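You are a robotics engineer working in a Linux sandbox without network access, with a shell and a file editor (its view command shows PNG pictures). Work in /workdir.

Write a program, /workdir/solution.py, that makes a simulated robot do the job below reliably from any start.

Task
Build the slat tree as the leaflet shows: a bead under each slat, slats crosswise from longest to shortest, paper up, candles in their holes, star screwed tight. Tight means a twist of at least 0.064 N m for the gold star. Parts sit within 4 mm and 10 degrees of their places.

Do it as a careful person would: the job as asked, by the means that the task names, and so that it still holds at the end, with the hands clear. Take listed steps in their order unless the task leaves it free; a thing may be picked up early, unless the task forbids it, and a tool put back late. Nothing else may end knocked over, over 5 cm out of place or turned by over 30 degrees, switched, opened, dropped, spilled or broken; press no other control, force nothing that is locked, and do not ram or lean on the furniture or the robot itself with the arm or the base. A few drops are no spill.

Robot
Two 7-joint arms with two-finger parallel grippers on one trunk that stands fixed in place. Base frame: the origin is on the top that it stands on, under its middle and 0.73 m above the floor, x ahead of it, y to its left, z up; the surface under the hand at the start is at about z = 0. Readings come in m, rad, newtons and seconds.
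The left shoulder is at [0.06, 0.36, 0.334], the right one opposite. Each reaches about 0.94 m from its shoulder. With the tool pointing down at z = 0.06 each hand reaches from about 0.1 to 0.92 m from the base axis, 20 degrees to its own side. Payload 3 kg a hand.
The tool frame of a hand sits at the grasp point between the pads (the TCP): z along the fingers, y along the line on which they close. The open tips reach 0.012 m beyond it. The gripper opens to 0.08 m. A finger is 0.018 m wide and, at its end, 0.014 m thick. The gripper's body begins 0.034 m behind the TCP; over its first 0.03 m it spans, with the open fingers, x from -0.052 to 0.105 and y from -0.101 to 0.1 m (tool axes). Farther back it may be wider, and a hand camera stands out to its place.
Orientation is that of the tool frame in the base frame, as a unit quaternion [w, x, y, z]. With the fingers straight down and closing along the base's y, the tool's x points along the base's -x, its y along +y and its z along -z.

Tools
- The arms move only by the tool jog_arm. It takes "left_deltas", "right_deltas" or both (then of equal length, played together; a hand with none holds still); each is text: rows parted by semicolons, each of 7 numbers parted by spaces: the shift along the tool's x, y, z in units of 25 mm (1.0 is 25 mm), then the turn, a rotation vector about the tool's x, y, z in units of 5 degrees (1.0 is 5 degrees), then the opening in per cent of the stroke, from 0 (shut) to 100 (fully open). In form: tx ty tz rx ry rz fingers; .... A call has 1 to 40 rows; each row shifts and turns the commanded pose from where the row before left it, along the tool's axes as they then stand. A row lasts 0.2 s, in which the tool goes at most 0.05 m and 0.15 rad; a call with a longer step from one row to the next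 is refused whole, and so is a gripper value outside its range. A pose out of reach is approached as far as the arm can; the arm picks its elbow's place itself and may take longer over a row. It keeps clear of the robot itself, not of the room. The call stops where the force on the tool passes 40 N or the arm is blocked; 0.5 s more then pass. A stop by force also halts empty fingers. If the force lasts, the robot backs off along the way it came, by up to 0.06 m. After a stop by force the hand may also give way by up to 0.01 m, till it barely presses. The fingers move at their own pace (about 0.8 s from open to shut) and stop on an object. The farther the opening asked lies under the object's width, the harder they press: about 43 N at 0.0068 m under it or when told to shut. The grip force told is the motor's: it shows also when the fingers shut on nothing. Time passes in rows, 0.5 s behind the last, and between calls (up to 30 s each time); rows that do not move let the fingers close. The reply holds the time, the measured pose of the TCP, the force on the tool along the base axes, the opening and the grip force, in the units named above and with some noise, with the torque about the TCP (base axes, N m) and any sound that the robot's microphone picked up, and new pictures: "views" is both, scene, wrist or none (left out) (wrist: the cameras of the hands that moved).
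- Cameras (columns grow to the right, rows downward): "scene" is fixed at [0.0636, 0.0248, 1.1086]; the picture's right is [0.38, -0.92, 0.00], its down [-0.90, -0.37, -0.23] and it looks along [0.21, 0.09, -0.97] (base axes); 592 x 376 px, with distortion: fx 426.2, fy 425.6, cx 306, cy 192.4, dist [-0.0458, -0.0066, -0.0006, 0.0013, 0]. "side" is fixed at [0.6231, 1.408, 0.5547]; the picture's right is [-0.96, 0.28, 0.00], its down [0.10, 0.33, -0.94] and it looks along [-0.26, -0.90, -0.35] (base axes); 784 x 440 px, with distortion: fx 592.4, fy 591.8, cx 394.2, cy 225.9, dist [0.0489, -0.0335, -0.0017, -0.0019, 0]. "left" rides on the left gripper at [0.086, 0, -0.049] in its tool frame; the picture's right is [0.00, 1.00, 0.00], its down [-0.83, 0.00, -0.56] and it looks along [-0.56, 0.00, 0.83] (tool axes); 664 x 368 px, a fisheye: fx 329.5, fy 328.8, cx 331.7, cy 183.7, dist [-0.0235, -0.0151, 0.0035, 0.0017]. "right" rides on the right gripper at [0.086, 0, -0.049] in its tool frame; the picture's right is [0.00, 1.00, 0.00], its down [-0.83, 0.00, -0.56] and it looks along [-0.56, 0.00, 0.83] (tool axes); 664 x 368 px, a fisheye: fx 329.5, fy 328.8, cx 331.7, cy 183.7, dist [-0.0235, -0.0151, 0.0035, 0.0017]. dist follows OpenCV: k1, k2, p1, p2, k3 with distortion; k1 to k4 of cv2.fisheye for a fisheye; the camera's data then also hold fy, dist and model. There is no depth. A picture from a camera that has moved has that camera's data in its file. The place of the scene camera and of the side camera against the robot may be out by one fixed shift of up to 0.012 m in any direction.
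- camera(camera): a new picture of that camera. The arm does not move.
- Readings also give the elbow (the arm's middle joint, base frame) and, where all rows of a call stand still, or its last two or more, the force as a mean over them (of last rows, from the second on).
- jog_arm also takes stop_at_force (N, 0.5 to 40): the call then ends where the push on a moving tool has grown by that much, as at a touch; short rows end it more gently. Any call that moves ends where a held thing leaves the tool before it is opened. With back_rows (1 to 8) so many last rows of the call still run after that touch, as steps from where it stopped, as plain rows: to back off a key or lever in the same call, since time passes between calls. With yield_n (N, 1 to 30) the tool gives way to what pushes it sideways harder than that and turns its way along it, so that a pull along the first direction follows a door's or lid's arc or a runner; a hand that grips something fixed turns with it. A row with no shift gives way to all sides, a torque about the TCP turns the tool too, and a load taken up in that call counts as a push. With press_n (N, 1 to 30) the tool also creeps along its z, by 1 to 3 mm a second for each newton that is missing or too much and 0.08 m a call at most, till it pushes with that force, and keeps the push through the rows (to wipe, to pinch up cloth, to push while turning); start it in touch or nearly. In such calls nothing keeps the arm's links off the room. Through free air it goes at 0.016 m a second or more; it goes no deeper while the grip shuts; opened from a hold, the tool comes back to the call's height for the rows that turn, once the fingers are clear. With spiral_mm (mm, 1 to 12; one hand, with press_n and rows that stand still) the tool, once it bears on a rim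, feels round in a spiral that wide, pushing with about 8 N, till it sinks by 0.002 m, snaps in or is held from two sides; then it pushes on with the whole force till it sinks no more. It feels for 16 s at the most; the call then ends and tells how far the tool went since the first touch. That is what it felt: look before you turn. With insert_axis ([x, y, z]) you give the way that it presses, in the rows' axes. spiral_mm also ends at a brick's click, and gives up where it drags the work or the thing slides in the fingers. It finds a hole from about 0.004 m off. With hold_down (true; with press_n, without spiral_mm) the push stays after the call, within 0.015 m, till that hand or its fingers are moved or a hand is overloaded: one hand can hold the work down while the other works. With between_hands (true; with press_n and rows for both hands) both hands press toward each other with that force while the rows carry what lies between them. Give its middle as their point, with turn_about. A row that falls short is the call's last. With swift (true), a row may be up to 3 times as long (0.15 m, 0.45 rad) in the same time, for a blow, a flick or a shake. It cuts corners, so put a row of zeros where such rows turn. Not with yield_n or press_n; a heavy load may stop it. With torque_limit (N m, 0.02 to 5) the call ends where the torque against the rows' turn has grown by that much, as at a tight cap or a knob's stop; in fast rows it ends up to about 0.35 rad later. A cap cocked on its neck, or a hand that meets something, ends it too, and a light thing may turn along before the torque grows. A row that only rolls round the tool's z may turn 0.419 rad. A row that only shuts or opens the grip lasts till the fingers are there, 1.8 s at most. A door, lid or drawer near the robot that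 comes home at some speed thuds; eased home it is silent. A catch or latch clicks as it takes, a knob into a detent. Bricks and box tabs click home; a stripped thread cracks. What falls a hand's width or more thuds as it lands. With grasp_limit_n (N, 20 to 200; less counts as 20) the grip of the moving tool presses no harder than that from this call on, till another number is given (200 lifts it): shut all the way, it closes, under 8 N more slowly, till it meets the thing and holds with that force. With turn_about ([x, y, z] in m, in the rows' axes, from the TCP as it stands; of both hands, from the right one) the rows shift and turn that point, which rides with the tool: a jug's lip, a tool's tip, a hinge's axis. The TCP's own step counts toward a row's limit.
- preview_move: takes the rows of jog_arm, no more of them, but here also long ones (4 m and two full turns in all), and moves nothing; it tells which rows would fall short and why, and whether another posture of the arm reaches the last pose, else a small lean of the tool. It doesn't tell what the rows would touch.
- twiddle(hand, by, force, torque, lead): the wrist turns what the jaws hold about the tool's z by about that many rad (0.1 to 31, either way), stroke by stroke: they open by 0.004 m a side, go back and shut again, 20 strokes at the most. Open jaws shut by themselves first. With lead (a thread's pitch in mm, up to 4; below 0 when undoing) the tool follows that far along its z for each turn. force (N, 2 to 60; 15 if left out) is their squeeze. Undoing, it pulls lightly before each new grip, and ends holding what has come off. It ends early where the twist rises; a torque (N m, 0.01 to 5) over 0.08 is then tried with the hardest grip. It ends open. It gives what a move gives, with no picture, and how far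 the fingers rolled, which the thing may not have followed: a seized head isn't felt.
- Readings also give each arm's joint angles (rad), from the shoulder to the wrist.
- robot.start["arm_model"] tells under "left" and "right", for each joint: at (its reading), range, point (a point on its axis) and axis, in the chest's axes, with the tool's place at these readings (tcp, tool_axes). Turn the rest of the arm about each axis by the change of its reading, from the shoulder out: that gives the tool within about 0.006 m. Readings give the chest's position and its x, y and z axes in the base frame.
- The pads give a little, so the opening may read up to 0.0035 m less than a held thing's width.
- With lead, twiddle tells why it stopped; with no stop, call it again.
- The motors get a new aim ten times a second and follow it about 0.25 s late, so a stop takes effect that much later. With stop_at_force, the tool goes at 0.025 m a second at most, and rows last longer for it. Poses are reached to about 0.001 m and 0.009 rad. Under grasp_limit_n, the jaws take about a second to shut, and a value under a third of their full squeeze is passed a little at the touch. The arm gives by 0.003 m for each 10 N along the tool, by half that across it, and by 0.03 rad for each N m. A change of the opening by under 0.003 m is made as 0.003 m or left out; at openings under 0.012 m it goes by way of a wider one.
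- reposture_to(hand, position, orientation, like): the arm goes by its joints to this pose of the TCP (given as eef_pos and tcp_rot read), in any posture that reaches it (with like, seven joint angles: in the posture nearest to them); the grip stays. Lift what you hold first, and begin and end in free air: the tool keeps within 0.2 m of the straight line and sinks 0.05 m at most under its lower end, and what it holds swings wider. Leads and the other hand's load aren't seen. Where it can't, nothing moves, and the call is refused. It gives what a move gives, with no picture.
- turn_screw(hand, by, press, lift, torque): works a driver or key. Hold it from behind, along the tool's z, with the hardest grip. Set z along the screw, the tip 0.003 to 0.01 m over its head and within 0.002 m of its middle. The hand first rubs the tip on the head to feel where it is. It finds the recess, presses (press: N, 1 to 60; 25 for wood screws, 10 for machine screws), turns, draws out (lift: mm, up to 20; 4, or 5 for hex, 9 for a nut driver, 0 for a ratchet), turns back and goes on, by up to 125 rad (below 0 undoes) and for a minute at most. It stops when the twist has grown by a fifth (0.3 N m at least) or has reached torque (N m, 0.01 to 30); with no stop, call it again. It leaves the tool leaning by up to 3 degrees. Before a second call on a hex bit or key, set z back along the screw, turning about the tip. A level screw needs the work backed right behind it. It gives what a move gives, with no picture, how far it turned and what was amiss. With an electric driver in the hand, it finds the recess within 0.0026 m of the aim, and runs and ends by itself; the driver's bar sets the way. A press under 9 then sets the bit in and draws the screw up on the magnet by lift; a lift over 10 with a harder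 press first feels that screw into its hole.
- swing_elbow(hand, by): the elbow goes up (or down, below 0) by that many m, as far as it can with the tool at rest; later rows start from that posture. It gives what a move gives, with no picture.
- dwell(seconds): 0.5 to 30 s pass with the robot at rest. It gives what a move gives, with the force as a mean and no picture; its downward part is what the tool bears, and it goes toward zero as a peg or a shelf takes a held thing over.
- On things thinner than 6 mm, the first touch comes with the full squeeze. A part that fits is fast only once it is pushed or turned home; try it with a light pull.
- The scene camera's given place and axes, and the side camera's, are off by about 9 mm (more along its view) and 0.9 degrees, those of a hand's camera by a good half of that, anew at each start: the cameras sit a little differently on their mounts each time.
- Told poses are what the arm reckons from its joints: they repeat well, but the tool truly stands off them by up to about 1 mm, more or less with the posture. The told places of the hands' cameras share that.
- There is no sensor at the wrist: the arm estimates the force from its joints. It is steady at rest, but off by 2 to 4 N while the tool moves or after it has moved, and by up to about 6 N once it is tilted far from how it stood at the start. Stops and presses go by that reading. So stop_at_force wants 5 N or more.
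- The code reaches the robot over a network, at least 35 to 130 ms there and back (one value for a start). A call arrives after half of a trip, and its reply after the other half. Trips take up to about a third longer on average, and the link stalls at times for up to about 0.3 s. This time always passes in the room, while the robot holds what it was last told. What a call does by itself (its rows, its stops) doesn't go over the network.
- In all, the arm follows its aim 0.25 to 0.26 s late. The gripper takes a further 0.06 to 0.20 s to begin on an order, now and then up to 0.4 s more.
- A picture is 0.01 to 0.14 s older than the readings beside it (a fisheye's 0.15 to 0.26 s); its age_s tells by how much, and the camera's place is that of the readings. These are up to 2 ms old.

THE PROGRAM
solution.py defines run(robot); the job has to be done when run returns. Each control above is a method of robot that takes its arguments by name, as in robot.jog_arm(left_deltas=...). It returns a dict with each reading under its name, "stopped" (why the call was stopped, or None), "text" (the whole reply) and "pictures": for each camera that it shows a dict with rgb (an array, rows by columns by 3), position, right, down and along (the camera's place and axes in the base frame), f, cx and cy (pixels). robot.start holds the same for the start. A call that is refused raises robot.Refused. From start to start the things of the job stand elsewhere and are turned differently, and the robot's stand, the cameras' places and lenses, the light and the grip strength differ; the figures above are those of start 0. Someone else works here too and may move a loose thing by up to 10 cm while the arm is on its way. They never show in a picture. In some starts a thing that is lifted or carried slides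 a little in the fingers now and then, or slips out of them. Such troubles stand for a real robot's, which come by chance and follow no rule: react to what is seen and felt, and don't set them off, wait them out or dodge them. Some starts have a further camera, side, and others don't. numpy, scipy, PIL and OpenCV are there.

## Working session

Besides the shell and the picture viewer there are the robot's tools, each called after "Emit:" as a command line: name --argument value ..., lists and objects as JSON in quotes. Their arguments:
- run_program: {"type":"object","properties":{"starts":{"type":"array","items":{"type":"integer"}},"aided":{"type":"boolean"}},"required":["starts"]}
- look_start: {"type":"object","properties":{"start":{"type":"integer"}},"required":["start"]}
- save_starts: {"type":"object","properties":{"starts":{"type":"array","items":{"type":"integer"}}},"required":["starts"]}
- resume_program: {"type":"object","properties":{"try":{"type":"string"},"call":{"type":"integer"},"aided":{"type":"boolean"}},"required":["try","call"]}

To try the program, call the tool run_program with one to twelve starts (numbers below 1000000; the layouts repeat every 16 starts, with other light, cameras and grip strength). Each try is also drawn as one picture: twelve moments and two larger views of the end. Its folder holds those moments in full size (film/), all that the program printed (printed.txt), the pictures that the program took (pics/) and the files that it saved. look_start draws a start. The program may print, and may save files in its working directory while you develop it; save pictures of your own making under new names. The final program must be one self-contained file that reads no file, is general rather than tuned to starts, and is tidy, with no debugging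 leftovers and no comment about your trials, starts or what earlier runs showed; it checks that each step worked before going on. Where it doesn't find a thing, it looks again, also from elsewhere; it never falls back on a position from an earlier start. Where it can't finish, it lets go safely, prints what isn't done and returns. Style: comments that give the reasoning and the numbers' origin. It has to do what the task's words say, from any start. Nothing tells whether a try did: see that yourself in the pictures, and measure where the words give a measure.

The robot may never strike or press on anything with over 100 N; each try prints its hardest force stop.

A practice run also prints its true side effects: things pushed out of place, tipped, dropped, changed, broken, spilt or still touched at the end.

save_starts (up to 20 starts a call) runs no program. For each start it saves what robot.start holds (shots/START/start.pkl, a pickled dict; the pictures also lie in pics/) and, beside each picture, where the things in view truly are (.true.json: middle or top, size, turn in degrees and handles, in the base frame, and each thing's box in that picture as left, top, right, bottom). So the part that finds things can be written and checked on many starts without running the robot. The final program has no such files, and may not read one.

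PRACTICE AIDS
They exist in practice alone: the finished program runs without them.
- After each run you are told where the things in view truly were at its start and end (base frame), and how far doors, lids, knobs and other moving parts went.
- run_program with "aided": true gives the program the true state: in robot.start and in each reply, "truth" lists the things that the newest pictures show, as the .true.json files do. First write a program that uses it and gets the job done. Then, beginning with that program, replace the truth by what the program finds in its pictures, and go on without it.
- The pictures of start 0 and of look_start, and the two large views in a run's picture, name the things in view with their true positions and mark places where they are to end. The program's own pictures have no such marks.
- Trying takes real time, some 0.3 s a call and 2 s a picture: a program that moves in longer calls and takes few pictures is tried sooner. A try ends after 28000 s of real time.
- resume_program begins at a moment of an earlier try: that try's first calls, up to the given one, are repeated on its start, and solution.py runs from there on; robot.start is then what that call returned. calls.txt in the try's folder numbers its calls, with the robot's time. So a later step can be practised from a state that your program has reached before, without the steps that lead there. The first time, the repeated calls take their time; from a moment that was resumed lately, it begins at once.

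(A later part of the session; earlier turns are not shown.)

```bash
cd /workdir && cat src/80_job.py; cat tmp/dev.py
```

```text
# ---------------------------------------------------------------------------------------------
# The job
# ---------------------------------------------------------------------------------------------

STROKE = (-70, 110)  # the wrist's roll at both ends of a half turn; its range of 164 degrees leaves a quarter turn before it
LIFT = 0.013  # gets the tree 5 mm off the board: some 5 mm only undo a push, and the arm gives 3 mm under the tree's 9 N


class Job(Fetcher):
    def __init__(self, scene):
        super().__init__(scene)
        self.tight, self.troubles = False, 0
        self.pressed = set()  # the holes whose candle was seen to be all the way in
        self.home = None  # how the foot was turned at first

    def open_holes(self):
        return [hole for hole in self.scene.holes() if hole not in self.pressed or hole not in self.scene.lit]

    def askew(self):
        """Degrees by which the tree has been turned anticlockwise since the start. Half a turn doesn't show."""
        return wrap(self.scene.tree_heading() - self.home, 180)

    def undone(self):
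        scene, parts, empty = self.scene, 12 - len(self.scene.stack), len(self.open_holes())
        return [text for text, left in ((f"{parts} beads and slats aren't on the rod", parts),
                                        (f"{empty} candles aren't in their holes", empty),
                                        ("the star isn't screwed tight", not (self.tight and scene.star_is_on()))) if left]

    def step(self):
        """The next thing in the leaflet's order."""
        scene = self.scene
        if self.home is None:
            self.home = heading(scene.foot.pose)
        if len(scene.stack) < 12:
            self.make_room()
            self.thread()
        elif self.open_holes():
            self.add_candle()
        elif abs(self.askew()) > 20 and not scene.star_is_on():
            self.swivel(self.askew())
        else:
            self.add_star()

    def watch(self, hand, target):
        """A picture from the other hand, across this hand's line of sight, along which one camera judges depth poorly."""
        watcher, sight = hand.other, heading(hand.pose)
        around = moved(hand.pose, grown(SWEEP, 0.005))
        for yaw in sorted((sight + 90, sight - 90), key=lambda yaw: abs(wrap(yaw + 90 * watcher.side))):
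            view = watcher.look_at(target, 0.26, yaw, -30, around)
            if view:
                return [view]
        return []

    def sight(self, hand, watched=False):
        """Measures the held thing and the tree in the same pictures, so that the arms' own errors drop out."""
        scene, thing, views = self.scene, hand.load, [hand.look()]
        if not scene.find_held(hand, views):
            self.lay_aside(hand)
            raise Trouble(f"the {thing.name} has shifted in the fingers")
        scene.fit_tree(views)
        for view in self.watch(hand, carry(scene.foot.pose, (0, 0, Foot.stud))) if watched else ():
            view.camera = Camera(view.camera.correction.copy(), view.camera.tint)
            scene.fit_tree([*views, view], [([thing], pinched(hand.pose))], [(view.camera, leeway(2, 2, 0.2, 0.2))])
            hand.grip = inv(hand.pose) @ thing.pose
        return views

    # ----- turning the tree on its loose foot -----

    def hover(self):
        """Brings the better hand over the rod, above the star's top, with the fingers wide enough to pass round the star."""
        ways = [(hand, hand.over(self.scene.foot.place + 0.195 * UP, 0.1)) for hand in self.scene.hands if not hand.load]
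        hand, over = min(ways, key=lambda way: way[1].cost if way[1] else np.inf)
        if over is None:
            raise Trouble("no hand gets over the tree")
        hand.other.park()
        hand.set_fingers(0.074)
        hand.go(over.posture)
        return hand

    def grip_top(self, hand, thing):
        """The star or the top slat, by the handle that needs the smaller turn of the wrist."""
        upright = pose(thing.place) @ turn("z", heading(thing.pose))
        grasp = min(thing.handles, key=lambda grasp: apart(upright @ grasp.tool, hand.pose)[1])
        tool = upright @ grasp.tool
        hand.move(pose(hand.pose[:3, 3], tool[:3, :3]), tool)
        if not hand.take(thing, grasp):
            raise Trouble(f"the fingers missed the {thing.name}")

    def swivel(self, by):
        """Clockwise, by the top slat on the square rod."""
        scene, hand = self.scene, self.hover()
        hand.spin(-by / 2 - hand.roll, scene.foot.place)
        scene.fit_tree([hand.look()])
        try:
            self.grip_top(hand, scene.slats[-1])
            hand.spin(by, scene.foot.place, rate=4)
            scene.turn_tree(by)
        finally:
            hand.let_go(0.06)
        scene.place_tree([scene.foot.pose @ turn("z", play) for play in (0, 6, -6)], [hand.look()])

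    def present(self, slat, socket):
        """Turns the tree if a column or the other arm makes the hole hard to get at. An easy candle costs about 5."""
        scene, candles = self.scene, self.scene.spare(self.scene.candles)

        def effort(by):
            scene.turn_tree(by)
            way = self.best_way(candles[0], self.candle_errand(slat, socket))
            scene.turn_tree(-by)
            return (way.cost if way else 100) + (2 + abs(by) / 45 if by else 0)

        if candles and not scene.holder(candles[0]) and effort(0) > 11:
            by = min((0, 30, -30, 60, -60, 90, -90), key=effort)
            if by:
                self.swivel(by)

    # ----- beads and slats -----

    def make_room(self):
        """Before a slat goes on: lays aside what the slats would bar the hands from, by the time its turn comes."""
        scene, level = self.scene, len(self.scene.stack)
        if level % 2 == 0 or any(hand.load for hand in scene.hands):
            return
        for thing in scene.spare([*scene.beads, *scene.slats[level // 2 + 1:], scene.star]):
            if norm(thing.place - scene.foot.place) < 0.25:
                tree = scene.coming(thing)
                lifted = np.array([shift(z=z) @ thing.pose for z in np.arange(0, 0.08, 0.01)])
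                if solid_gaps(lifted, thing.solid, tree).min() < 0 or not self.best_way(thing, solid=scene.obstacles([thing]) + tree):
                    self.lay_aside(self.pick_up(thing))

    def thread(self):
        """The rod's top meets the palm, so a part is let go some 3 cm down the rod, and slides the rest."""
        scene, level = self.scene, len(self.scene.stack)
        above = shift(z=max(BOARD + 0.18 - scene.seat(level)[2, 3], 0.003))
        hand = self.fetch(scene.next_parts(), Errand(above @ scene.seat(level), 0.05))
        part, aside = hand.load, hand.roomiest([shift(y=0.045), shift(y=-0.045)])  # a held slat would hide the rod
        for attempt in range(3):
            hand.move(hand.pose @ aside)
            self.sight(hand, watched=attempt + self.troubles > 0)
            goal = above @ part.nearest(scene.seat(level)) @ inv(hand.grip)
            high = shift(z=0.05) @ goal
            hand.move(high)
            hand.move(goal, step=0.003, stop_at_force=6)
            if scene.on_rod(part, Foot.shoulder + 0.004):  # its underside is past the rod's end, even if it rubs
                break
            hand.move(high)
        else:
            raise hand.failed(hand.q, f"the {part.name} doesn't go onto the rod")
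        hand.release()
        hand.move(high, high @ aside)
        part.pose = part.nearest(scene.seat(level))
        view = hand.look()
        scene.fit_tree([view])
        part.pose = part.nearest(scene.seat(level))
        if scene.confirm(part, [view], SEATED):
            scene.take_stock()
        if len(scene.stack) == level:
            part.pose = None
            raise Trouble(f"the {part.name} didn't slide down to its place")

    # ----- candles -----

    def candle_errand(self, slat, socket):
        return Errand(shift(z=-slat.give) @ slat.pose @ pose(socket), slat.give + 0.028, [slat])

    def sight_candle(self, hand):
        """One camera judges the candle's distance to 2 mm, its place in the rack told it to 0.7; that holds unless it has slid."""
        scene, candle, taken = self.scene, hand.load, hand.grip
        views = self.sight(hand)
        distance, degrees = apart(taken, hand.grip)
        if distance < 0.004 and degrees < 10 and not self.troubles:
            candle.pose = hand.pose @ taken
            fit([([candle], leeway((0.3, 1.5), 0.7, 0.3, 0.3, turn("z", heading(hand.pose))))], views, scene.known())
            hand.grip = inv(hand.pose) @ candle.pose

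    def press_candle(self, hand, slat, socket, seated):
        """Pushes past the tool pose `seated`, and comes back to it. Tells how high the candle stands, by the slat's tilt.

        At 9 mm it has missed the hole. If it is only part way in, twisting helps it down.
        """
        scene, level, deep = self.scene, slat.pose, shift(z=-slat.give) @ seated
        pivot = pose(carry(deep @ hand.grip, (0, 0, 0)))
        for yaws in ((), (5, -5) * 3, (5, -5) * 3):
            twists = [pivot @ turn("z", yaw) @ inv(pivot) @ deep for yaw in yaws]
            if hand.move(deep, deep, *twists, deep, seated, step=0.002, stop_at_force=12):
                hand.move(seated)
            seeds = [level @ turn("y", np.sign(socket[0]) * tilt) for tilt in (0, 2.5, 5, 7.5)]
            found = scene.choose(slat, seeds, [hand.look()], leeway(1, 0.5, (1, 2), 1, level), least=0.5)
            high = hand.load.place[2] - carry(slat.pose, socket)[2] if found else 0.009
            slat.pose = level
            if not 0.0025 < high < 0.007:
                break
        return high

    def insert_candle(self, hand, slat, socket):
        """A hole takes the candle from 1.4 mm off. After a miss the aim is changed along the line of sight."""
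        for off in (0, 0.0018, -0.0018, 0.0036, -0.0036):
            self.sight_candle(hand)
            bottom = carry(slat.pose, socket) + carry(turn("z", heading(hand.pose)), (off, 0, 0))
            seated = pose(bottom) @ turn("z", heading(hand.load.pose)) @ inv(hand.grip)
            hand.move(shift(z=0.014) @ seated)
            high = self.press_candle(hand, slat, socket, seated)
            if high < 0.007:
                return high
            hand.move(shift(z=0.028) @ seated, step=0.005)
        raise hand.failed(hand.q, "the candle doesn't go into its hole")

    def add_candle(self):
        scene = self.scene
        slat, socket = hole = self.open_holes()[0]
        self.pressed.discard(hole)
        if hole in scene.lit:
            hand, _ = self.seize(scene.lit[hole], self.candle_errand(slat, socket))
            high = self.press_candle(hand, slat, socket, shift(z=carry(slat.pose, socket)[2] - hand.load.place[2]) @ hand.pose)
        else:
            self.present(slat, socket)
            hand = self.fetch(scene.candles, self.candle_errand(slat, socket))
            high = self.insert_candle(hand, slat, socket)
        candle = scene.lit[hole] = hand.load
        hand.let_go(0.03)
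        views = [hand.look()]
        scene.fit_tree(views)
        candle.pose = shift(z=high) @ candle.pose
        seen = scene.confirm(candle, views, leeway(0.3, 3, 1, 1))
        if candle.place[2] < carry(slat.pose, socket)[2] + 0.0028:
            self.pressed.add(hole)
        if not seen or hole not in self.pressed:
            raise Trouble("the candle doesn't sit in its hole")

    # ----- the star -----

    def star_height(self):
        return (inv(self.scene.foot.pose) @ self.scene.star.pose)[2, 3]

    def tree_hangs(self, hand):
        """A light pull on the star: if the thread has caught, the tree comes up with it."""
        scene, parts = self.scene, self.scene.tree()
        scene.fit_tree([hand.look()])
        before, low = scene.foot.place[2], hand.pose
        hand.move(shift(z=LIFT) @ low, stop_at_force=25)
        lifted = hand.pose[2, 3] - low[2, 3]
        for part in parts:
            part.pose = shift(z=lifted / 2) @ part.pose
        fit([(parts, leeway(0.3, 5, 0.1, 0.3))], [hand.look()], scene.known(), reach=10)
        hangs = scene.foot.place[2] - before > lifted / 2
        scene.arrange()
        hand.move(shift(z=-0.002 if hangs else 0.012) @ low, step=0.004)
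        return hangs

    def set_star_on(self):
        """The bore takes the stud from 1 mm off. If the pictures' aim keeps missing, it is tried all round that."""
        scene, star = self.scene, self.scene.star
        hand = self.fetch([star], Errand(scene.foot.pose @ shift(z=Foot.stud + 0.002), 0.03))
        for attempt in range(8):
            off = carry(turn("z", 120 * attempt + 60 * (attempt > 4)), (0.001 * (attempt > 1), 0, 0))

            def aim(height):
                return pose(carry(scene.foot.pose, (0, 0, Foot.stud + height)) + off) @ turn("z", heading(star.pose)) @ inv(hand.grip)

            hand.spin(STROKE[0] - hand.roll, star.place)
            hand.move(aim(0.012))
            self.sight(hand, watched=True)
            hand.other.park()
            hand.move(aim(0.008), aim(0.003), step=0.005)
            hand.move(aim(-0.005), step=0.001, stop_at_force=5)
            try:
                between_pads = carry(hand.pose, hand.grip[:3, 3] * [1, 0, 1])  # surer than the pictures
                hand.spin(STROKE[1] - hand.roll, between_pads, rate=6, press_n=5)
                if self.tree_hangs(hand):
                    return hand
            except Trouble:
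                hand.let_go(0.05)  # the star may have caught, and would take the tree along
                raise
        hand.move(aim(0.03))
        raise hand.failed(hand.q, "the star's thread doesn't catch")

    def find_star(self, views):
        """The star and the tree under it, in the same pictures."""
        scene, star = self.scene, self.scene.star
        star.pose = pose(carry(scene.foot.pose, (0, 0, self.star_height()))) @ turn("z", heading(star.pose))
        scene.fit_tree(views, [([star], leeway(0.3, 2, 0.5, 5))])
        if match([star], views, scene.known()).share < star.sure - 0.1:
            raise Trouble("the star isn't on the stud")

    def tighten(self, hand, by):
        """A short turn; tells whether the tree came along, as it does once the star is on its seat, a hard stop.

        Pressed with 10 N, the loose foot slips on the board at 0.25 to 0.5 N m: four times what "tight" asks
        for or more, and no harm to the thread. The wrist's own torque reading wanders by 0.1 N m.
        """
        scene, before = self.scene, self.askew()
        hand.spin(by, scene.star.place, rate=4, press_n=10)
        scene.place_tree([scene.foot.pose @ turn("z", -along) for along in np.arange(0, by + 1, 7.5)], [hand.look()])
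        return wrap(before - self.askew(), 180) > 8

    def turn_home(self, hand):
        """One stroke in short turns; tells whether the star is tight.

        The tree is then turned back just off the board, and 15 degrees too far: so the last turn tightens, too.
        """
        scene = self.scene
        while hand.roll < STROKE[1] - 10:
            if self.tighten(hand, 30):
                low, back = hand.pose, max(self.askew(), -50) - 15
                hand.move(shift(z=LIFT) @ low, stop_at_force=25)
                hand.spin(back, scene.star.place, rate=4)
                scene.turn_tree(back)
                hand.move(shift(z=low[2, 3] - 0.002 - hand.pose[2, 3]) @ hand.pose, step=0.004)
                scene.place_tree([scene.foot.pose], [hand.look()])
                if self.tighten(hand, 15):
                    return True
        return False

    def add_star(self):
        """Half turns, since the plate is the same after one; the pitch is 1 mm, and the last 2 mm to the rod's shoulder go slowly."""
        scene, star = self.scene, self.scene.star
        self.tight = False
        hand = self.hover() if scene.star_is_on() else self.set_star_on()
        try:
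            for _ in range(24):
                hand.let_go(0.005, spare=0.064)  # wide enough to pass round the star's points
                views = [hand.look()]
                hand.spin(STROKE[0] - hand.roll, scene.foot.place)
                self.find_star([*views, hand.look()])
                if self.tight:
                    return
                self.grip_top(hand, star)
                if self.star_height() > Foot.shoulder + 0.002:
                    hand.spin(STROKE[1] - hand.roll, star.place, press_n=6)
                else:
                    self.tight = self.turn_home(hand)
            raise Trouble("the star doesn't come to its seat")
        finally:
            hand.let_go(0.05)


def run(robot):
    scene = Scene(robot)
    job, unsure = Job(scene), True
    while (unsure or job.undone()) and job.troubles < 6:
        try:
            if unsure:
                scene.survey()
                unsure = False
            else:
                job.step()
                job.troubles, unsure = 0, not job.undone()  # the finished tree gets a last look from all sides
        except (Trouble, robot.Refused) as trouble:
            print(f"Looking again: {trouble}")
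            job.troubles, unsure = job.troubles + 1, True
    for hand in scene.hands:
        with contextlib.suppress(Trouble, robot.Refused):
            if hand.load:
                job.lay_aside(hand)
            hand.park()
    print("Not done: " + "; ".join(job.undone()) if job.undone() else "The tree is built.")


# ===== dev wrapper =====
import pickle, time, traceback, os
np.set_printoptions(precision=1, suppress=True, linewidth=220)
D = dict(n=0, pend=[], t0=time.time(), truth=None, ck={})
def log(*a): print(*a, file=open('log.txt', 'a'))
def dump_state(sc, job=None):
    E = [sc.leaflet] + sc.everything; ix = lambda t: next(i for i, e in enumerate(E) if e is t)
    return dict(poses=[None if t.pose is None else t.pose.copy() for t in E], stack=[ix(t) for t in sc.stack], lit=[(ix(s), x, ix(c)) for (s, x), c in sc.lit.items()],
                cal=sc.calibrated, readings={k: v for k, v in sc.readings.items() if k not in ('pictures', 'text')},
                hands=[(h.opening, ix(h.load) if h.load else None, h.grip, h.width, h.camera.correction.copy(), h.camera.tint.copy()) for h in sc.hands],
                job={k: v for k, v in vars(job).items() if k not in ('scene', 'pressed')} if job else {})
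def load_state(sc, st):
    E = [sc.leaflet] + sc.everything
    for t, p in zip(E, st['poses']): t.pose = None if p is None else p.copy()
    sc.stack = [E[i] for i in st['stack']]; sc.lit = {(E[s], x): E[c] for s, x, c in st['lit']}; sc.calibrated = st['cal']; sc.readings = st['readings']
    for h, (o, l, g, w, c, t) in zip(sc.hands, st['hands']):
        h.opening, h.load, h.grip, h.width = o, None if l is None else E[l], g, w; h.camera.correction[:] = c; h.camera.tint[:] = t
def flush():
    for rec, view in D['pend']:
        rec.update(after=dump_state(D['sc']), correction=view.camera.correction.copy(), blockers=view.blockers)
        pickle.dump(rec, open('v%04d.pkl' % rec['n'], 'wb'))
    D['pend'] = []
class Proxy:
    def __init__(s, r): s.r = r; s.start = r.start; s.Refused = r.Refused
    def __getattr__(s, m):
        def f(**k):
            flush(); D['n'] += 1
            try: r = getattr(s.r, m)(**k)
            except s.r.Refused as e: log('   #%d %s REFUSED %s' % (D['n'], m, str(e)[:150])); raise
            if m == 'camera': D['truth'] = r.get('truth'); log('   #%d camera %s' % (D['n'], k['camera']))
            elif m not in ('dwell', 'preview_move'):
                h = k.get('hand') or ('left' if 'left_deltas' in k else 'right')
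                log('   #%d %s %s t=%.0f' % (D['n'], m[:4], h[0], r['clock']), np.array(r[h + '_eef_pos']) * 1000, 'F', np.array(r[h + '_force']), 'Tz %.2f' % r[h + '_wrist_torque'][2], 'gap %.1f' % (r[h + '_finger_gap'] * 1000),
                    *['%s=%s' % (a[:5], b) for a, b in k.items() if a in ('stop_at_force', 'press_n', 'torque_limit')], ('STOP ' + r['stopped'][:110]) if r['stopped'] else '', r.get('heard') or '')
            return r
        return f
def err(t):
    if not D['truth'] or t.pose is None: return ''
    key = t.name.split()[-1]; c = carry(t.pose, (0, 0, .0245 if key == 'candle' else 0))
    L = [x for x in D['truth'] if key in x['name'] and (key != 'slat' or abs(x['size'][0] - t.length) < .005)]
    if not L: return ''
    x = min(L, key=lambda x: norm(c - x['centre']))
    return 'ERR %s tilt %.0f/%s' % ((c - x['centre']) * 1000, angle(t.pose[:3, 2], UP), x['tilt']) + (' yaw %.1f' % wrap(heading(t.pose) - x['yaw'], 180) if key == 'slat' else '')
def wrapm(cls, name, after=None, before=None):
    g = getattr(cls, name)
    def f(s, *a, **k):
        if before: before(s, *a, **k)
        t = time.time(); r = g(s, *a, **k)
        if after: after(s, r, time.time() - t, *a, **k)
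        return r
    setattr(cls, name, f)
_match = match
def match(*a, **k):
    r = _match(*a, **k); D['m'] = D.get('m', []) + [r]; return r
def shares(): m, D['m'] = D.get('m', []), []; return ' '.join('%.2f/%.2f' % x for x in m[:8]) + ('..%d' % len(m) if len(m) > 8 else '')
def told(s, r, dt, thing, *a, **k): log('     fit', thing.name, r, shares(), '' if thing.pose is None else '%s h%.1f' % (thing.place * 1000, heading(thing.pose)), err(thing))
wrapm(Scene, 'choose', told, lambda *a, **k: shares()); wrapm(Scene, 'confirm', told, lambda *a, **k: shares())
def viewed(h, view, dt, p):
    q = {k: v for k, v in p.items() if k != 'rgb'}
    D['pend'].append((dict(n=D['n'], hand=h.name, pic=q, png=cv2.imencode('.png', p['rgb'][:, :, ::-1])[1], before=dump_state(h.scene), truth=D['truth']), view))
wrapm(Hand, 'view', viewed)
wrapm(Fetcher, 'best_way', lambda s, r, dt, thing, *a, **k: log('     way', thing.name, '%.1fs' % dt, r and '%s cost %.1f grasp %.1f lean %.0f yaw %.0f' % (r.hand.name, r.cost, r.grasp.cost, angle(-r.pick.tool[:3, 2], UP), heading(r.pick.tool @ turn('z', 180)))))
wrapm(Job, 'swivel', before=lambda s, by: log('  == swivel', by))
for _n in ('lay_aside', 'hand_over', 'unblock'): wrapm(Fetcher, _n, before=lambda s, *a, _n=_n, **k: log('  ==', _n))
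wrapm(Scene, 'survey', lambda s, r, dt: log('  surveyed %.0fs missing' % dt, [t.name for t in s.missing()], len(s.stack), len(s.lit)))
def stepped(job):
    D['ck'][D['n']] = dump_state(job.scene, job); pickle.dump(D['ck'], open('ck.pkl', 'wb'))
    log('STEP', len(job.scene.stack), len(job.scene.lit), 'call', D['n'], 't=%.0f' % job.scene.readings['clock'], 'real %.0f cpu %.0f' % (time.time() - D['t0'], time.process_time()))
    if len(job.scene.stack) + len(job.scene.lit) >= STOP: raise SystemExit
wrapm(Job, 'step', before=stepped)
def treed(s, r, dt, views, *a, **k):
    h = next((h for h in s.hands if h.load), None); x = ''
    if h: x = 'held-rod(tool) %s grip %s' % (h.pose[:3, :3].T @ ((h.load.place - carry(s.foot.pose, (0, 0, .2))) * [1000, 1000, 0]), (inv(h.pose) @ h.load.pose)[:3, 3] * 1000)
    if s.star_is_on(): x += ' star %s' % ((inv(s.foot.pose) @ s.star.pose)[:3, 3] * 1000) + ' h%.0f' % heading(s.star.pose)
    log('     tree', len(views), shares(), s.foot.place * 1000, 'h%.1f tilt %.2f' % (heading(s.foot.pose), angle(s.foot.pose[:3, 2], UP)), x)
wrapm(Scene, 'fit_tree', treed, lambda *a, **k: shares())
wrapm(Hand, 'move', lambda h, r, dt, *g, **k: g and log('       off', (h.pose[:3, 3] - g[-1][:3, 3]) * 1000, '%.1f' % apart(h.pose, g[-1])[1], 'roll %.0f' % h.roll))
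def camlog(s, *a, **k): log('     cams', *[np.r_[h.camera.correction[:3, 3] * 1000, np.degrees(rotvec(h.camera.correction)) * 10] for h in s.hands], s.foot.place * 1000)
wrapm(Scene, 'calibrate_closely', camlog, camlog)
wrapm(Job, 'press_candle', lambda s, r, dt, *a: log('     pressed %.1f' % (r * 1000)))
_ji = Job.__init__
def _jinit(s, sc):
    _ji(s, sc)
    if RESUME:
        s.pressed = set(sc.lit); s.home = D['job'].get('home'); s.home = heading(s.home) if np.ndim(s.home) else s.home; s.tight = D['job'].get('tight', False)
Job.__init__ = _jinit
_ti = Trouble.__init__
Trouble.__init__ = lambda s, m: (log('  TROUBLE', m), _ti(s, m))[1]
_si = Scene.__init__
def _sinit(s, robot):
    _si(s, robot); D['sc'] = s
    if RESUME:
        def miss(r):
            if 'left_eef_pos' in robot.start: return abs(pickle.load(open('/workdir/runs/%s/ck.pkl' % r[0], 'rb'))[r[1]]['readings']['clock'] - robot.start['clock'])
            try: return norm(np.array(pickle.load(open('/workdir/runs/%s/v%04d.pkl' % r, 'rb'))['pic']['position']) - list(robot.start['pictures'].values())[0]['position'])
            except OSError: return 9
        r = min(RESUME, key=miss); log('RESUME', r, miss(r))
        st = pickle.load(open('/workdir/runs/%s/ck.pkl' % r[0], 'rb'))[r[1]]; load_state(s, st); D['n'] = r[1]; D['job'] = st['job']
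        def skip(*a): del s.survey
        s.survey = skip
Scene.__init__ = _sinit
_run = run
def run(robot):
    if 'arm_model' not in robot.start: robot.start.update({k: v for k, v in pickle.load(open('/workdir/shots/0/start.pkl', 'rb')).items() if k != 'pictures'})
    try: _run(Proxy(robot))
    except SystemExit: pass
    except Exception: log(traceback.format_exc()); print('CRASH', traceback.format_exc()[-600:])
    flush(); log('END real %.0f cpu %.0f calls %d' % (time.time() - D['t0'], time.process_time(), D['n']))
wrapm(Scene, 'place_tree', lambda s, r, dt, *a: log('     placed', shares(), s.foot.place * 1000, 'h%.1f' % s.tree_heading(), 'true', ['%.0f' % wrap(t['yaw'], 90) for t in D['truth'] or [] if 'slat' in t['name']][:2]), lambda *a: shares())
```

```bash
cd /workdir && cat tmp/lg.sh; cat tmp/show2.py; cat tmp/v.py | head -80; tmp/lg.sh 041_start48 425 500 200
```

```text
#!/bin/bash
# lg.sh run from to : compact log between call numbers
awk -v a=$2 -v b=$3 '/^   #/{n=substr($1,2)+0} n>=a && n<=b' /workdir/runs/$1/log.txt | grep -v -e "  off" -e " camera " | sed -E 's/ +/ /g; s/\[ /[/g; s/ \]/]/g; s/ t=[0-9]+//; s/held-rod\(tool\) \[[^]]*\] //' | cut -c1-${4:-150}
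# show2.py run/n[:thing-name-part] ... : crops round held thing or named thing
exec(open('/workdir/tmp/v.py').read())
ims=[]
for a in sys.argv[1:]:
    a,_,what=a.partition(':'); run,n=a.split('/'); b='b' in n
    sc,v=rec(run.replace('.','_start'),int(n.strip('b')),'before' if b else 'after')
    if what:
        aim=carry(v.hand.pose,(0,0,.05)); T=[min([t for t in sc.known() if what in t.name],key=lambda t:norm(t.place-aim))]
        if 'F' in n: pass
        ims.append(draw(v,T,sc.known(),z=3,crop=(440,330)))
    else: ims.append(cv2.resize(draw(v,sc.known()[1:],sc.known(),z=1.5),(660,366),interpolation=cv2.INTER_AREA))
sheet(ims,min(len(ims),3 if what else 2))
import glob,pickle,json,time,sys
exec(''.join(open(f).read() for f in sorted(glob.glob('/workdir/src/*.py'))))
np.set_printoptions(precision=2,suppress=True,linewidth=200)
class FakeRobot:
    class Refused(Exception): pass
    def __init__(s,layout=0): s.start=pickle.load(open('/workdir/shots/%d/start.pkl'%layout,'rb'))
_p=FakeRobot().start
MOUNT=inv(pose(_p['left_eef_pos'],Rotation.from_quat(np.roll(_p['left_tcp_rot'],-1)).as_matrix()))@pose(_p['pictures']['left']['position'],Rotation.from_matrix(np.array([_p['pictures']['left'][k] for k in('right','down','along')]).T).as_matrix())
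def loadview(sc,f,gap=.08):
    d=pickle.load(open(f,'rb')); (k,p),=d['pictures'].items(); h=sc.hands[k=='right']
    C=pose(p['position'],Rotation.from_matrix(np.array([p['right'],p['down'],p['along']]).T).as_matrix())
    T=C@inv(MOUNT); r={}
    for hh,TT,q in ((h,T,h.arm.postures(T[None])[0][0,0]),(h.other,h.other.arm.tools(h.other.rest[None])[0],h.other.rest)):
        r.update({hh.name+'_eef_pos':TT[:3,3],hh.name+'_tcp_rot':np.roll(Rotation.from_matrix(TT[:3,:3]).as_quat(),1),hh.name+'_finger_gap':gap,hh.name+'_joint angles':q})
    sc.readings=r; v=h.view(p); v.rgb=p['rgb']; v.d=d; v.name=f.split('/')[-1][:-4]; v.hand=h; return v
def draw(view,things,others=(),z=2,crop=None):
    im=cv2.resize(view.rgb[:,:,::-1],None,fx=z,fy=z,interpolation=cv2.INTER_CUBIC); P=[]
    for t in things:
        m=marks(t,view,others); o=edges(m,view,4); ok=np.abs(o)<1.2+.0005*norm(m.slopes,axis=1); P+=list(m.pixels)
        for p,g in zip(m.pixels,ok): cv2.circle(im,tuple(((p+.5)*z*16-8).astype(int)),16,(255,255,0) if g else (255,0,255),-1,cv2.LINE_AA,4)
    if crop:
        c=(np.min(P,0)+np.max(P,0))/2*z if P else np.array([300,200])*z; im=cv2.getRectSubPix(im,crop,tuple(map(float,c)))
    cv2.putText(im,view.name,(5,15),0,.5,(0,255,255)); return im
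def sheet(ims,cols,out='/workdir/tmp/a.png'):
    while len(ims)%cols: ims.append(0*ims[0])
    cv2.imwrite(out,np.vstack([np.hstack(ims[i:i+cols]) for i in range(0,len(ims),cols)]))
def truth(layout):
    seen={}
    for f in glob.glob(f'/workdir/shots/{layout}/pics/*.true.json'):
        for t in json.load(open(f))['things']: seen[(t['name'],tuple(t.get('centre',t.get('top',[]))))]=t
    return list(seen.values())
NAMES={'longest':0,'extra long':1,'long':2,'medium':3,'short':4,'shortest':5}
def truethings(layout):
    B,S,C=[],[],[]
    for t in truth(layout):
        c=np.array(t['centre']); n=t['name']
        if 'bead' in n: x=Bead(pose(c)); B.append(x)
        elif 'slat' in n: x=Slat(t['size'][0],pose(c)@turn('z',t['yaw'])); S.append(x)
        elif 'candle' in n: x=Candle(pose(c-[0,0,.0245])); C.append(x)
        x.true=t
    return B,sorted(S,key=lambda s:-s.length),sorted(C,key=lambda s:-s.place[1])
def survey(s):
    sc=Scene(FakeRobot(s%16)); return sc,{n:loadview(sc,f'/workdir/runs/026_start{s}/{n}.pkl') for n in 'L0 R0 L1 L2 L3 L4 R1 R2 R3 R4'.split()}
def cams(sc): return ' '.join(str(np.r_[h.camera.correction[:3,3]*1000,np.degrees(rotvec(h.camera.correction))]) for h in sc.hands)
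def residuals(t,views,others,reach=4):
    R=[]
    for v in views:
        m=marks(t,v,others); o=edges(m,v,reach); P=carry(inv(t.pose),m.points); n=unit(m.slopes)@t.pose[:3,:3]
        R.append(np.c_[P*1000,n,o,o/norm(m.slopes,axis=1)*1000,m.weights.sum(1)>1])
    return np.concatenate(R)
def rep(name,R,**sel):
    print(name,*['| %s n%d f%.2f %.2fpx %.2fmm sd%.2f'%(k,m.sum(),np.isfinite(R[m,6]).mean(),np.nanmedian(R[m,6]),np.nanmedian(R[m,7]),1.48*np.nanmedian(np.abs(R[m,6]-np.nanmedian(R[m,6])))) for k,m in sel.items() if m.sum()>3])
def close(f,gap=.044):
    sc=Scene(FakeRobot(0)); w=pickle.load(open('/workdir/tmp/W.pkl','rb'))[0]
    for h,c in zip(sc.hands,w['cal']): h.camera.correction[:]=c
    v=loadview(sc,f'/workdir/runs/{f[:3]}_start0/{f[4:]}.pkl',gap); T=[]
    for n,p in v.d.get('things',[]):
        T.append(Slat(int(n.split()[0])/1000,p) if 'slat' in n else dict(bead=Bead,foot=Foot,rack=Rack,candle=Candle,star=Star)[n](p))
    return v,T
def rect(v,T,xs,ys,z,res=.0001):
    x,y=np.meshgrid(np.arange(*xs,res),np.arange(*ys,res)); return np.uint8(np.clip(v.read(v.project(carry(T,np.dstack([x,y,0*x+z]))))*150,0,255))[:,:,::-1].copy()
def tune(build,x0,cases,rounds=6,reach=4):
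    """cases: (thing, leeway, views, others). joint GN on dims (mm) + poses"""
    x=np.array(x0,float); base=[c[0].pose.copy() for c in cases]
    for it in range(rounds):
        rows=[];miss=[];n=len(x)+6*len(cases); prior=np.zeros(n); pr=np.zeros(n); pr[:len(x)]=1/1.5**2; prior[:len(x)]=x-x0
        for i,(t,lw,views,oth) in enumerate(cases):
            sl=slice(len(x)+6*i,len(x)+6*i+6); pr[sl]=1/np.diag(lw)**2; prior[sl]=np.r_[t.place-base[i][:3,3],rotvec(t.pose@inv(base[i]))]
            for v in views:
                t.outlines=build(*x/1000); m=marks(t,v,oth); o=edges(m,v,reach if it>1 else 2*reach); g=np.isfinite(o)
                if g.sum()<3: continue
                J=np.zeros((len(o),n)); J[:,sl]=np.c_[m.slopes,np.cross(m.points-t.place,m.slopes)]
                for k in range(len(x)):
                    y=x.copy(); y[k]+=.02; t.outlines=build(*y/1000); m2=marks(t,v,oth)
                    if not len(m2.pixels): continue
                    j=norm(m.pixels[:,None]-m2.pixels,axis=2).argmin(1); d=((m2.pixels[j]-m.pixels)*m.normals).sum(1); J[:,k]=np.where(norm(m2.pixels[j]-m.pixels,axis=1)<.4,d/.02,0)
                rows.append(J[g]); miss.append(o[g])
        J=np.concatenate(rows); r=np.concatenate(miss); step=np.zeros(n)
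        for s in (4,2,1,1):
            Wt=J.T/(1+((r-J@step)/s)**2)**2; H=Wt@J+np.diag(pr); step=np.linalg.solve(H,Wt@r-pr*prior)
 #425 jog_ r [405.5 -12.2 105.3] F [1. 2.4 0.6] Tz -0.13 gap 24.0 
 #426 jog_ r [405.3 -13. 44.5] F [0.5 2.5 0.6] Tz 0.05 gap 24.0 stop_=10 
 #427 jog_ r [405.3 -13.1 44.4] F [0.6 1.5 0.6] Tz -0.05 gap 9.8 
 #428 jog_ r [405.7 -12.4 105.4] F [0.5 2.4 0.5] Tz -0.06 gap 9.8 
 #429 repo r [236.6 90.9 419.] F [0.8 3. 0.1] Tz -0.18 gap 9.8 
 #430 repo r [269.3 228.4 152.9] F [-0.9 3.5 -0.3] Tz -0.04 gap 9.8 
 fit candle True 0.84/0.76 [272.9 230. 117.6] h-134.4 ERR [1.6 -0.1 0.1] tilt 1/0
 tree 1 0.78/0.18 [357.6 229.5 9.8] h0.4 tilt 0.02 grip [10.5 1.2 34.2]
 #433 jog_ r [269.7 227.3 139.8] F [-0.4 3.8 0.6] Tz -0.12 gap 9.8 
 #434 jog_ r [268.2 227.4 124.9] F [0.6 3.4 -1.2] Tz -0.31 gap 9.8 stop_=12 
 fit 200 mm slat True 0.96/0.32 [358. 229.5 93.5] h0.7 ERR [-0. 0.5 0.5] tilt 1/1 yaw -0.3
 pressed 0.4
 #437 jog_ r [268.2 227.4 124.9] F [0.4 3.2 -1.] Tz -0.32 gap 24.0 
 #438 jog_ r [268.7 227.1 155.2] F [1.6 2.7 -1.5] Tz -0.37 gap 24.0 stop_=20 
 tree 1 0.82/0.24 [356.9 229.2 9.7] h0.3 tilt 0.02 
 fit candle True 0.93/0.78 [270. 228.2 88.9] h0.6 ERR [0. 0.2 -0.6] tilt 0/3
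STEP 12 3 call 440 real 1453 cpu 139
 way candle 0.9s left cost 4.4 grasp 0.0 lean 22 yaw -133
 way candle 0.9s left cost 4.4 grasp 0.0 lean 22 yaw -133
 #441 repo r [287.3 67.7 419.7] F [0.4 1.7 -0.6] Tz -0.19 gap 24.0 
 #442 repo r [399.9 -330.6 540.2] F [0.4 3.4 0.2] Tz -0.14 gap 24.0 
 #443 repo l [320.7 583.2 400.9] F [0.3 -0.7 -1.4] Tz -0.15 gap 24.0 
 #444 repo l [396.2 427.9 400.6] F [-0.3 -1.2 -0.4] Tz 0.08 gap 24.0 
 #445 repo l [403.3 -55.3 105.8] F [0.4 -0.4 -0.3] Tz 0.00 gap 24.0 
 fit candle True 0.97/0.75 [407.2 -52.1 9.3] h105.1 ERR [1.8 2.4 -0.3] tilt 5/0
 #448 jog_ l [406.2 -53. 104.2] F [0.7 -0.8 -0.7] Tz 0.01 gap 24.0 
 #449 jog_ l [406.5 -52.8 45.5] F [-0.2 -0.4 0.1] Tz 0.10 gap 24.0 stop_=10 
 #450 jog_ l [406.5 -52.8 45.3] F [0.8 -1.5 0.5] Tz 0.00 gap 9.8 
 #451 jog_ l [406. -52.8 105.3] F [-0.4 -3.1 -0.3] Tz -0.10 gap 9.8 
 #452 repo l [494.7 146. 419.5] F [0.9 -2.6 0.] Tz -0.07 gap 9.8 
 #453 repo l [446.2 230.1 154.8] F [1.4 -0.1 -0.7] Tz -0.05 gap 9.8 
 fit candle True 0.86/0.76 [441. 230.1 117.3] h45.3 ERR [-3.1 0.3 -0.3] tilt 5/1
 tree 1 0.72/0.18 [358.3 230.3 9.9] h0.3 tilt 0.05 grip [9.2 -0.1 36.2]
 #456 jog_ l [447.7 231.3 141.6] F [-0.1 -1.1 0.2] Tz -0.05 gap 9.8 
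 #457 jog_ l [446.6 231.3 128.3] F [0.4 -0.2 -2.4] Tz -0.09 gap 9.8 stop_=12 
 fit 200 mm slat True 0.38/0.33 0.94/0.41 [358.1 229.9 93.7] h0.6 ERR [-0.9 0.9 0.7] tilt 4/4 yaw -0.4
 #460 jog_ l [449.8 230.9 122.4] F [2.4 -0.6 3.5] Tz -0.08 gap 10.1 stop_=12 STOP stopped in row 7 (left hand): the force on the tool changed by as much as was asked; the commanded pose now li 
 #461 jog_ l [445.8 230.4 126.2] F [0.8 -0.6 0.] Tz -0.20 gap 10.1 
 fit 200 mm slat True 0.33/0.33 0.92/0.42 [358.3 230.2 93.6] h0.8 ERR [-0.7 1.2 -0.4] tilt 5/5 yaw -0.2
 #464 jog_ l [446.6 230.5 127.5] F [1.2 -0.6 -1.2] Tz -0.09 gap 10.1 stop_=12 
 fit 200 mm slat True 0.43/0.33 0.94/0.43 [358.8 230.6 93.7] h1.5 ERR [-1.2 2.6 0.7] tilt 3/3 yaw -1.5
 pressed 4.6
 #467 jog_ l [446.6 230.5 127.4] F [1.2 -0.6 -1.5] Tz -0.09 gap 24.0 thud
 #468 jog_ l [446.5 230.3 156.8] F [-0.1 -1.5 -1.7] Tz 0.04 gap 24.0 stop_=20 
 tree 1 0.82/0.23 [360.1 228.6 9.8] h1.5 tilt 0.10 
 fit candle False 0.24/0.84 [447.3 232.5 93.3] h2.6 ERR [-11.2 -2.5 102.8] tilt 1/90
 TROUBLE the candle doesn't sit in its hole
 #471 repo l [348.5 429.8 343.] F [-0.1 -0.1 -1.9] Tz -0.05 gap 24.0 
 #474 repo l [311.2 337.1 329.5] F [-0.6 0.3 0.] Tz -0.04 gap 24.0 
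 #477 repo l [417.1 397.6 330.] F [-1.3 -1.4 0.9] Tz 0.00 gap 24.0 
 #480 repo l [325.9 438.3 343.1] F [1.7 -1.1 -1.2] Tz -0.11 gap 24.0 
 #483 repo l [-81.7 823.8 419.5] F [0.9 -1. 0.5] Tz -0.02 gap 24.0 
 #484 repo l [-240.4 739.7 420.2] F [1.5 -0.9 -1.2] Tz -0.30 gap 24.0 
 #485 repo r [349.3 29.2 343.9] F [0.2 1.4 1.5] Tz -0.11 gap 24.0 
 #488 repo r [311. 123.2 330.] F [1.2 3.2 0.6] Tz 0.02 gap 24.0 
 #491 repo r [423.4 122.4 361.2] F [0.7 2.4 1.4] Tz 0.00 gap 24.0 
 #492 repo r [363.4 42.4 341.5] F [0.6 3.2 0.7] Tz -0.28 gap 24.0 
 #495 repo r [326.7 21.2 343.] F [2.5 2.3 -0.7] Tz -0.35 gap 24.0 
 tree 8 0.85/1.11 [358.2 228.2 9.9] h2.7 tilt 0.08 
 fit rack True 0.67/5.11 [403.4 -34.7 9.] h89.9 
 fit star True 0.87/4.35 [510.3 -123. 21.9] h-20.7 
 fit candle True 0.72/3.62 [402.1 -140.8 8.7] h88.6 ERR [38.5 -266.5 -52.8] tilt 1/0
 fit candle True 0.74/3.38 [402. -98.8 9.7] h90.9 ERR [38.4 -224.5 -51.8] tilt 1/0
 fit candle False 0.11/4.13 
 fit candle False 0.76/1.57 0.76/1.32 0.19/3.91 0.26/4.44 0.17/4.11 0.14/3.77 0.70/1.48 0.62/2.67..18 
 fit candle True 0.52/1.19 0.67/1.08 [90.1 -289.2 14.] h149.4 ERR [-256. -432. -72.9] tilt 92/0
 surveyed 76s missing [] 12 3
STEP 12 3 call 497 real 1743 cpu 162
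 way candle 0.9s right cost 4.2 grasp 0.0 lean 23 yaw -134
 way candle 0.9s right cost 4.2 grasp 0.0 lean 23 yaw -134
 #498 repo r [403.8 -97.4 105.2] F [1. 2.1 0.1] Tz -0.09 gap 24.0 
 fit candle True 0.97/0.76 [406.1 -94.8 9.7] h90.7 ERR [40.8 -222.4 -51.9] tilt 5/0
```

```bash
cd /workdir && tmp/lg.sh 041_start48 498 700 130 | grep -v "repo" | head -90; python tmp/show2.py 041.48/455 041.48/459 041.48/466 041.48/470
```

```text
 fit candle True 0.97/0.76 [406.1 -94.8 9.7] h90.7 ERR [40.8 -222.4 -51.9] tilt 5/0
 #501 jog_ r [406.2 -96.4 105.3] F [1.1 2.6 1.1] Tz -0.04 gap 24.0 
 #502 jog_ r [404.8 -96.4 44.6] F [1.1 1.2 0.9] Tz -0.04 gap 24.0 stop_=10 
 #503 jog_ r [404.9 -96.4 44.7] F [1.4 1.1 0.8] Tz -0.04 gap 9.8 
 #504 jog_ r [406. -96. 105.6] F [1. 1.6 -0.2] Tz -0.16 gap 9.8 
 fit candle True 0.91/0.73 [442.6 232.8 117.5] h48.1 ERR [-17.3 -2.2 127.] tilt 2/90
 tree 1 0.80/0.18 [359.9 228.2 10.] h2.9 tilt 0.09 grip [9.2 -0.8 34.5]
 #509 jog_ r [452.6 231.7 138.7] F [1.8 2.5 1.6] Tz -0.01 gap 9.8 
 #510 jog_ r [454. 232.5 124.1] F [0.2 2.2 3.6] Tz -0.19 gap 10.1 stop_=12 
 fit 200 mm slat True 0.27/0.37 0.85/0.42 [360.1 228.7 93.4] h2.5 ERR [-0.9 -0.3 -0.6] tilt 5/6 yaw 0.5
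 #513 jog_ r [453. 231.2 123.] F [0.7 2.5 0.9] Tz -0.14 gap 10.1 stop_=12 
 fit 200 mm slat True 0.93/0.34 [360.7 228.1 93.6] h2.1 ERR [-1.3 -1.9 0.6] tilt 1/0 yaw 1.1
 pressed -3.2
 #516 jog_ r [453. 231.2 123.] F [0.5 2.4 1.4] Tz -0.11 gap 24.0 
 #517 jog_ r [452.4 231. 153.4] F [1.5 4. 0.8] Tz -0.18 gap 24.0 stop_=20 
 tree 1 0.75/0.26 [362.6 229.6 10.1] h1.7 tilt 0.05 
 fit candle True 0.97/0.72 [449.5 231.4 87.8] h1.2 ERR [-9.4 -3.5 97.3] tilt 0/90
STEP 12 4 call 519 real 1915 cpu 164
 way candle 1.0s right cost 4.0 grasp 0.0 lean 23 yaw -136
 way candle 1.0s right cost 4.0 grasp 0.0 lean 23 yaw -136
 fit candle True 0.97/0.76 [405.1 -137.8 9.2] h87.2 ERR [40.9 -267.2 -52.4] tilt 4/0
 #524 jog_ r [405.4 -138.3 105.2] F [0.4 2.7 0.4] Tz -0.12 gap 24.0 
 #525 jog_ r [405.1 -137.9 44.6] F [1.2 1. 1.6] Tz 0.05 gap 24.0 stop_=10 
 #526 jog_ r [405.2 -137.9 44.7] F [2.1 0.7 2.2] Tz 0.03 gap 9.8 
 #527 jog_ r [404.5 -138.4 105.2] F [0.6 2.9 0.1] Tz -0.28 gap 9.8 
 fit candle True 0.88/0.76 [360.7 159.4 144.6] h-45.1 ERR [-2.2 33.5 83.] tilt 5/0
 tree 1 0.81/0.18 [361.4 228.8 9.9] h0.7 tilt 0.08 grip [9.4 1.3 34.7]
 #531 jog_ r [363.6 155.5 167.7] F [0.2 4.1 2.5] Tz -0.19 gap 9.8 
 #532 jog_ r [363.3 154.3 152.4] F [1.4 1.5 0.3] Tz -0.28 gap 9.8 stop_=12 
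 fit 170 mm slat True 0.94/0.21 [361.8 229.7 120.3] h90.5 ERR [-0.2 -0.3 0.3] tilt 1/1 yaw -0.5
 pressed 0.1
 #535 jog_ r [363.7 154.3 152.6] F [0.2 2.4 0.7] Tz -0.29 gap 24.0 
 #536 jog_ r [363.9 154. 182.6] F [-0.4 4.5 0.9] Tz -0.34 gap 24.0 stop_=20 
 tree 1 0.95/0.26 [361.5 228.7 9.8] h0.6 tilt 0.03 
 fit candle True 0.97/0.67 [363.1 156.8 116.6] h91.1 ERR [0.1 28.6 55.1] tilt 0/0
STEP 12 5 call 538 real 1995 cpu 167
 way candle 0.2s None
 way candle 0.2s None
 way candle 0.2s None
 way candle 0.4s None
 way candle 0.3s None
 way candle 0.3s None
 way candle 0.3s None
 way candle 0.2s None
 way candle 0.2s None
 == unblock
 way candle 0.1s None
 TROUBLE the candle is out of both hands' reach
 tree 8 0.87/1.11 [361.1 229.9 9.9] h0.7 tilt 0.05 
 fit rack True 0.71/5.19 [403.4 -35.4 9.] h90.0 
 fit star True 0.84/4.35 [510.2 -122.9 21.8] h-20.8 
 fit candle True 0.64/1.13 [91.1 -290. 14.2] h150.3 ERR [-253.9 -434.7 -72.7] tilt 92/0
 surveyed 83s missing [] 12 5
STEP 12 5 call 567 real 2081 cpu 186
 way candle 0.2s None
 way candle 0.2s None
 way candle 0.2s None
 way candle 0.2s None
 way candle 0.2s None
 way candle 0.2s None
 way candle 0.2s None
 way candle 0.2s None
 way candle 0.2s None
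 == unblock
 way candle 0.2s None
 TROUBLE the candle is out of both hands' reach
 tree 8 0.87/1.11 [361.1 229.8 9.8] h0.8 tilt 0.04 
 fit rack True 0.71/5.19 [403.6 -36.6 9.] h89.8 
 fit star True 0.88/4.35 [509.9 -122.9 23.1] h-19.8 
 fit candle True 0.70/1.03 [92.2 -290.8 14.4] h150.9 ERR [-253. -435.6 -72.5] tilt 92/0
 surveyed 78s missing [] 12 5
STEP 12 5 call 596 real 2161 cpu 204
 way candle 0.2s None
 way candle 0.2s None
 way candle 0.2s None
 way candle 0.2s None
 way candle 0.2s None
 way candle 0.2s None
 way candle 0.2s None
 way candle 0.2s None
 way candle 0.2s None
 == unblock
 way candle 0.1s None
 TROUBLE the candle is out of both hands' reach
 tree 8 0.87/1.10 [361. 229.9 9.9] h0.8 tilt 0.06 
 fit rack True 0.68/5.22 [403.5 -35.8 9.] h89.8 
 fit star True 0.83/4.35 [510.1 -122.3 22.3] h-21.2 
 fit candle True 0.67/1.08 [92.6 -290.8 14.2] h150.9 ERR [-252.6 -435.6 -72.6] tilt 92/0
 surveyed 75s missing [] 12 5
STEP 12 5 call 625 real 2238 cpu 222
```

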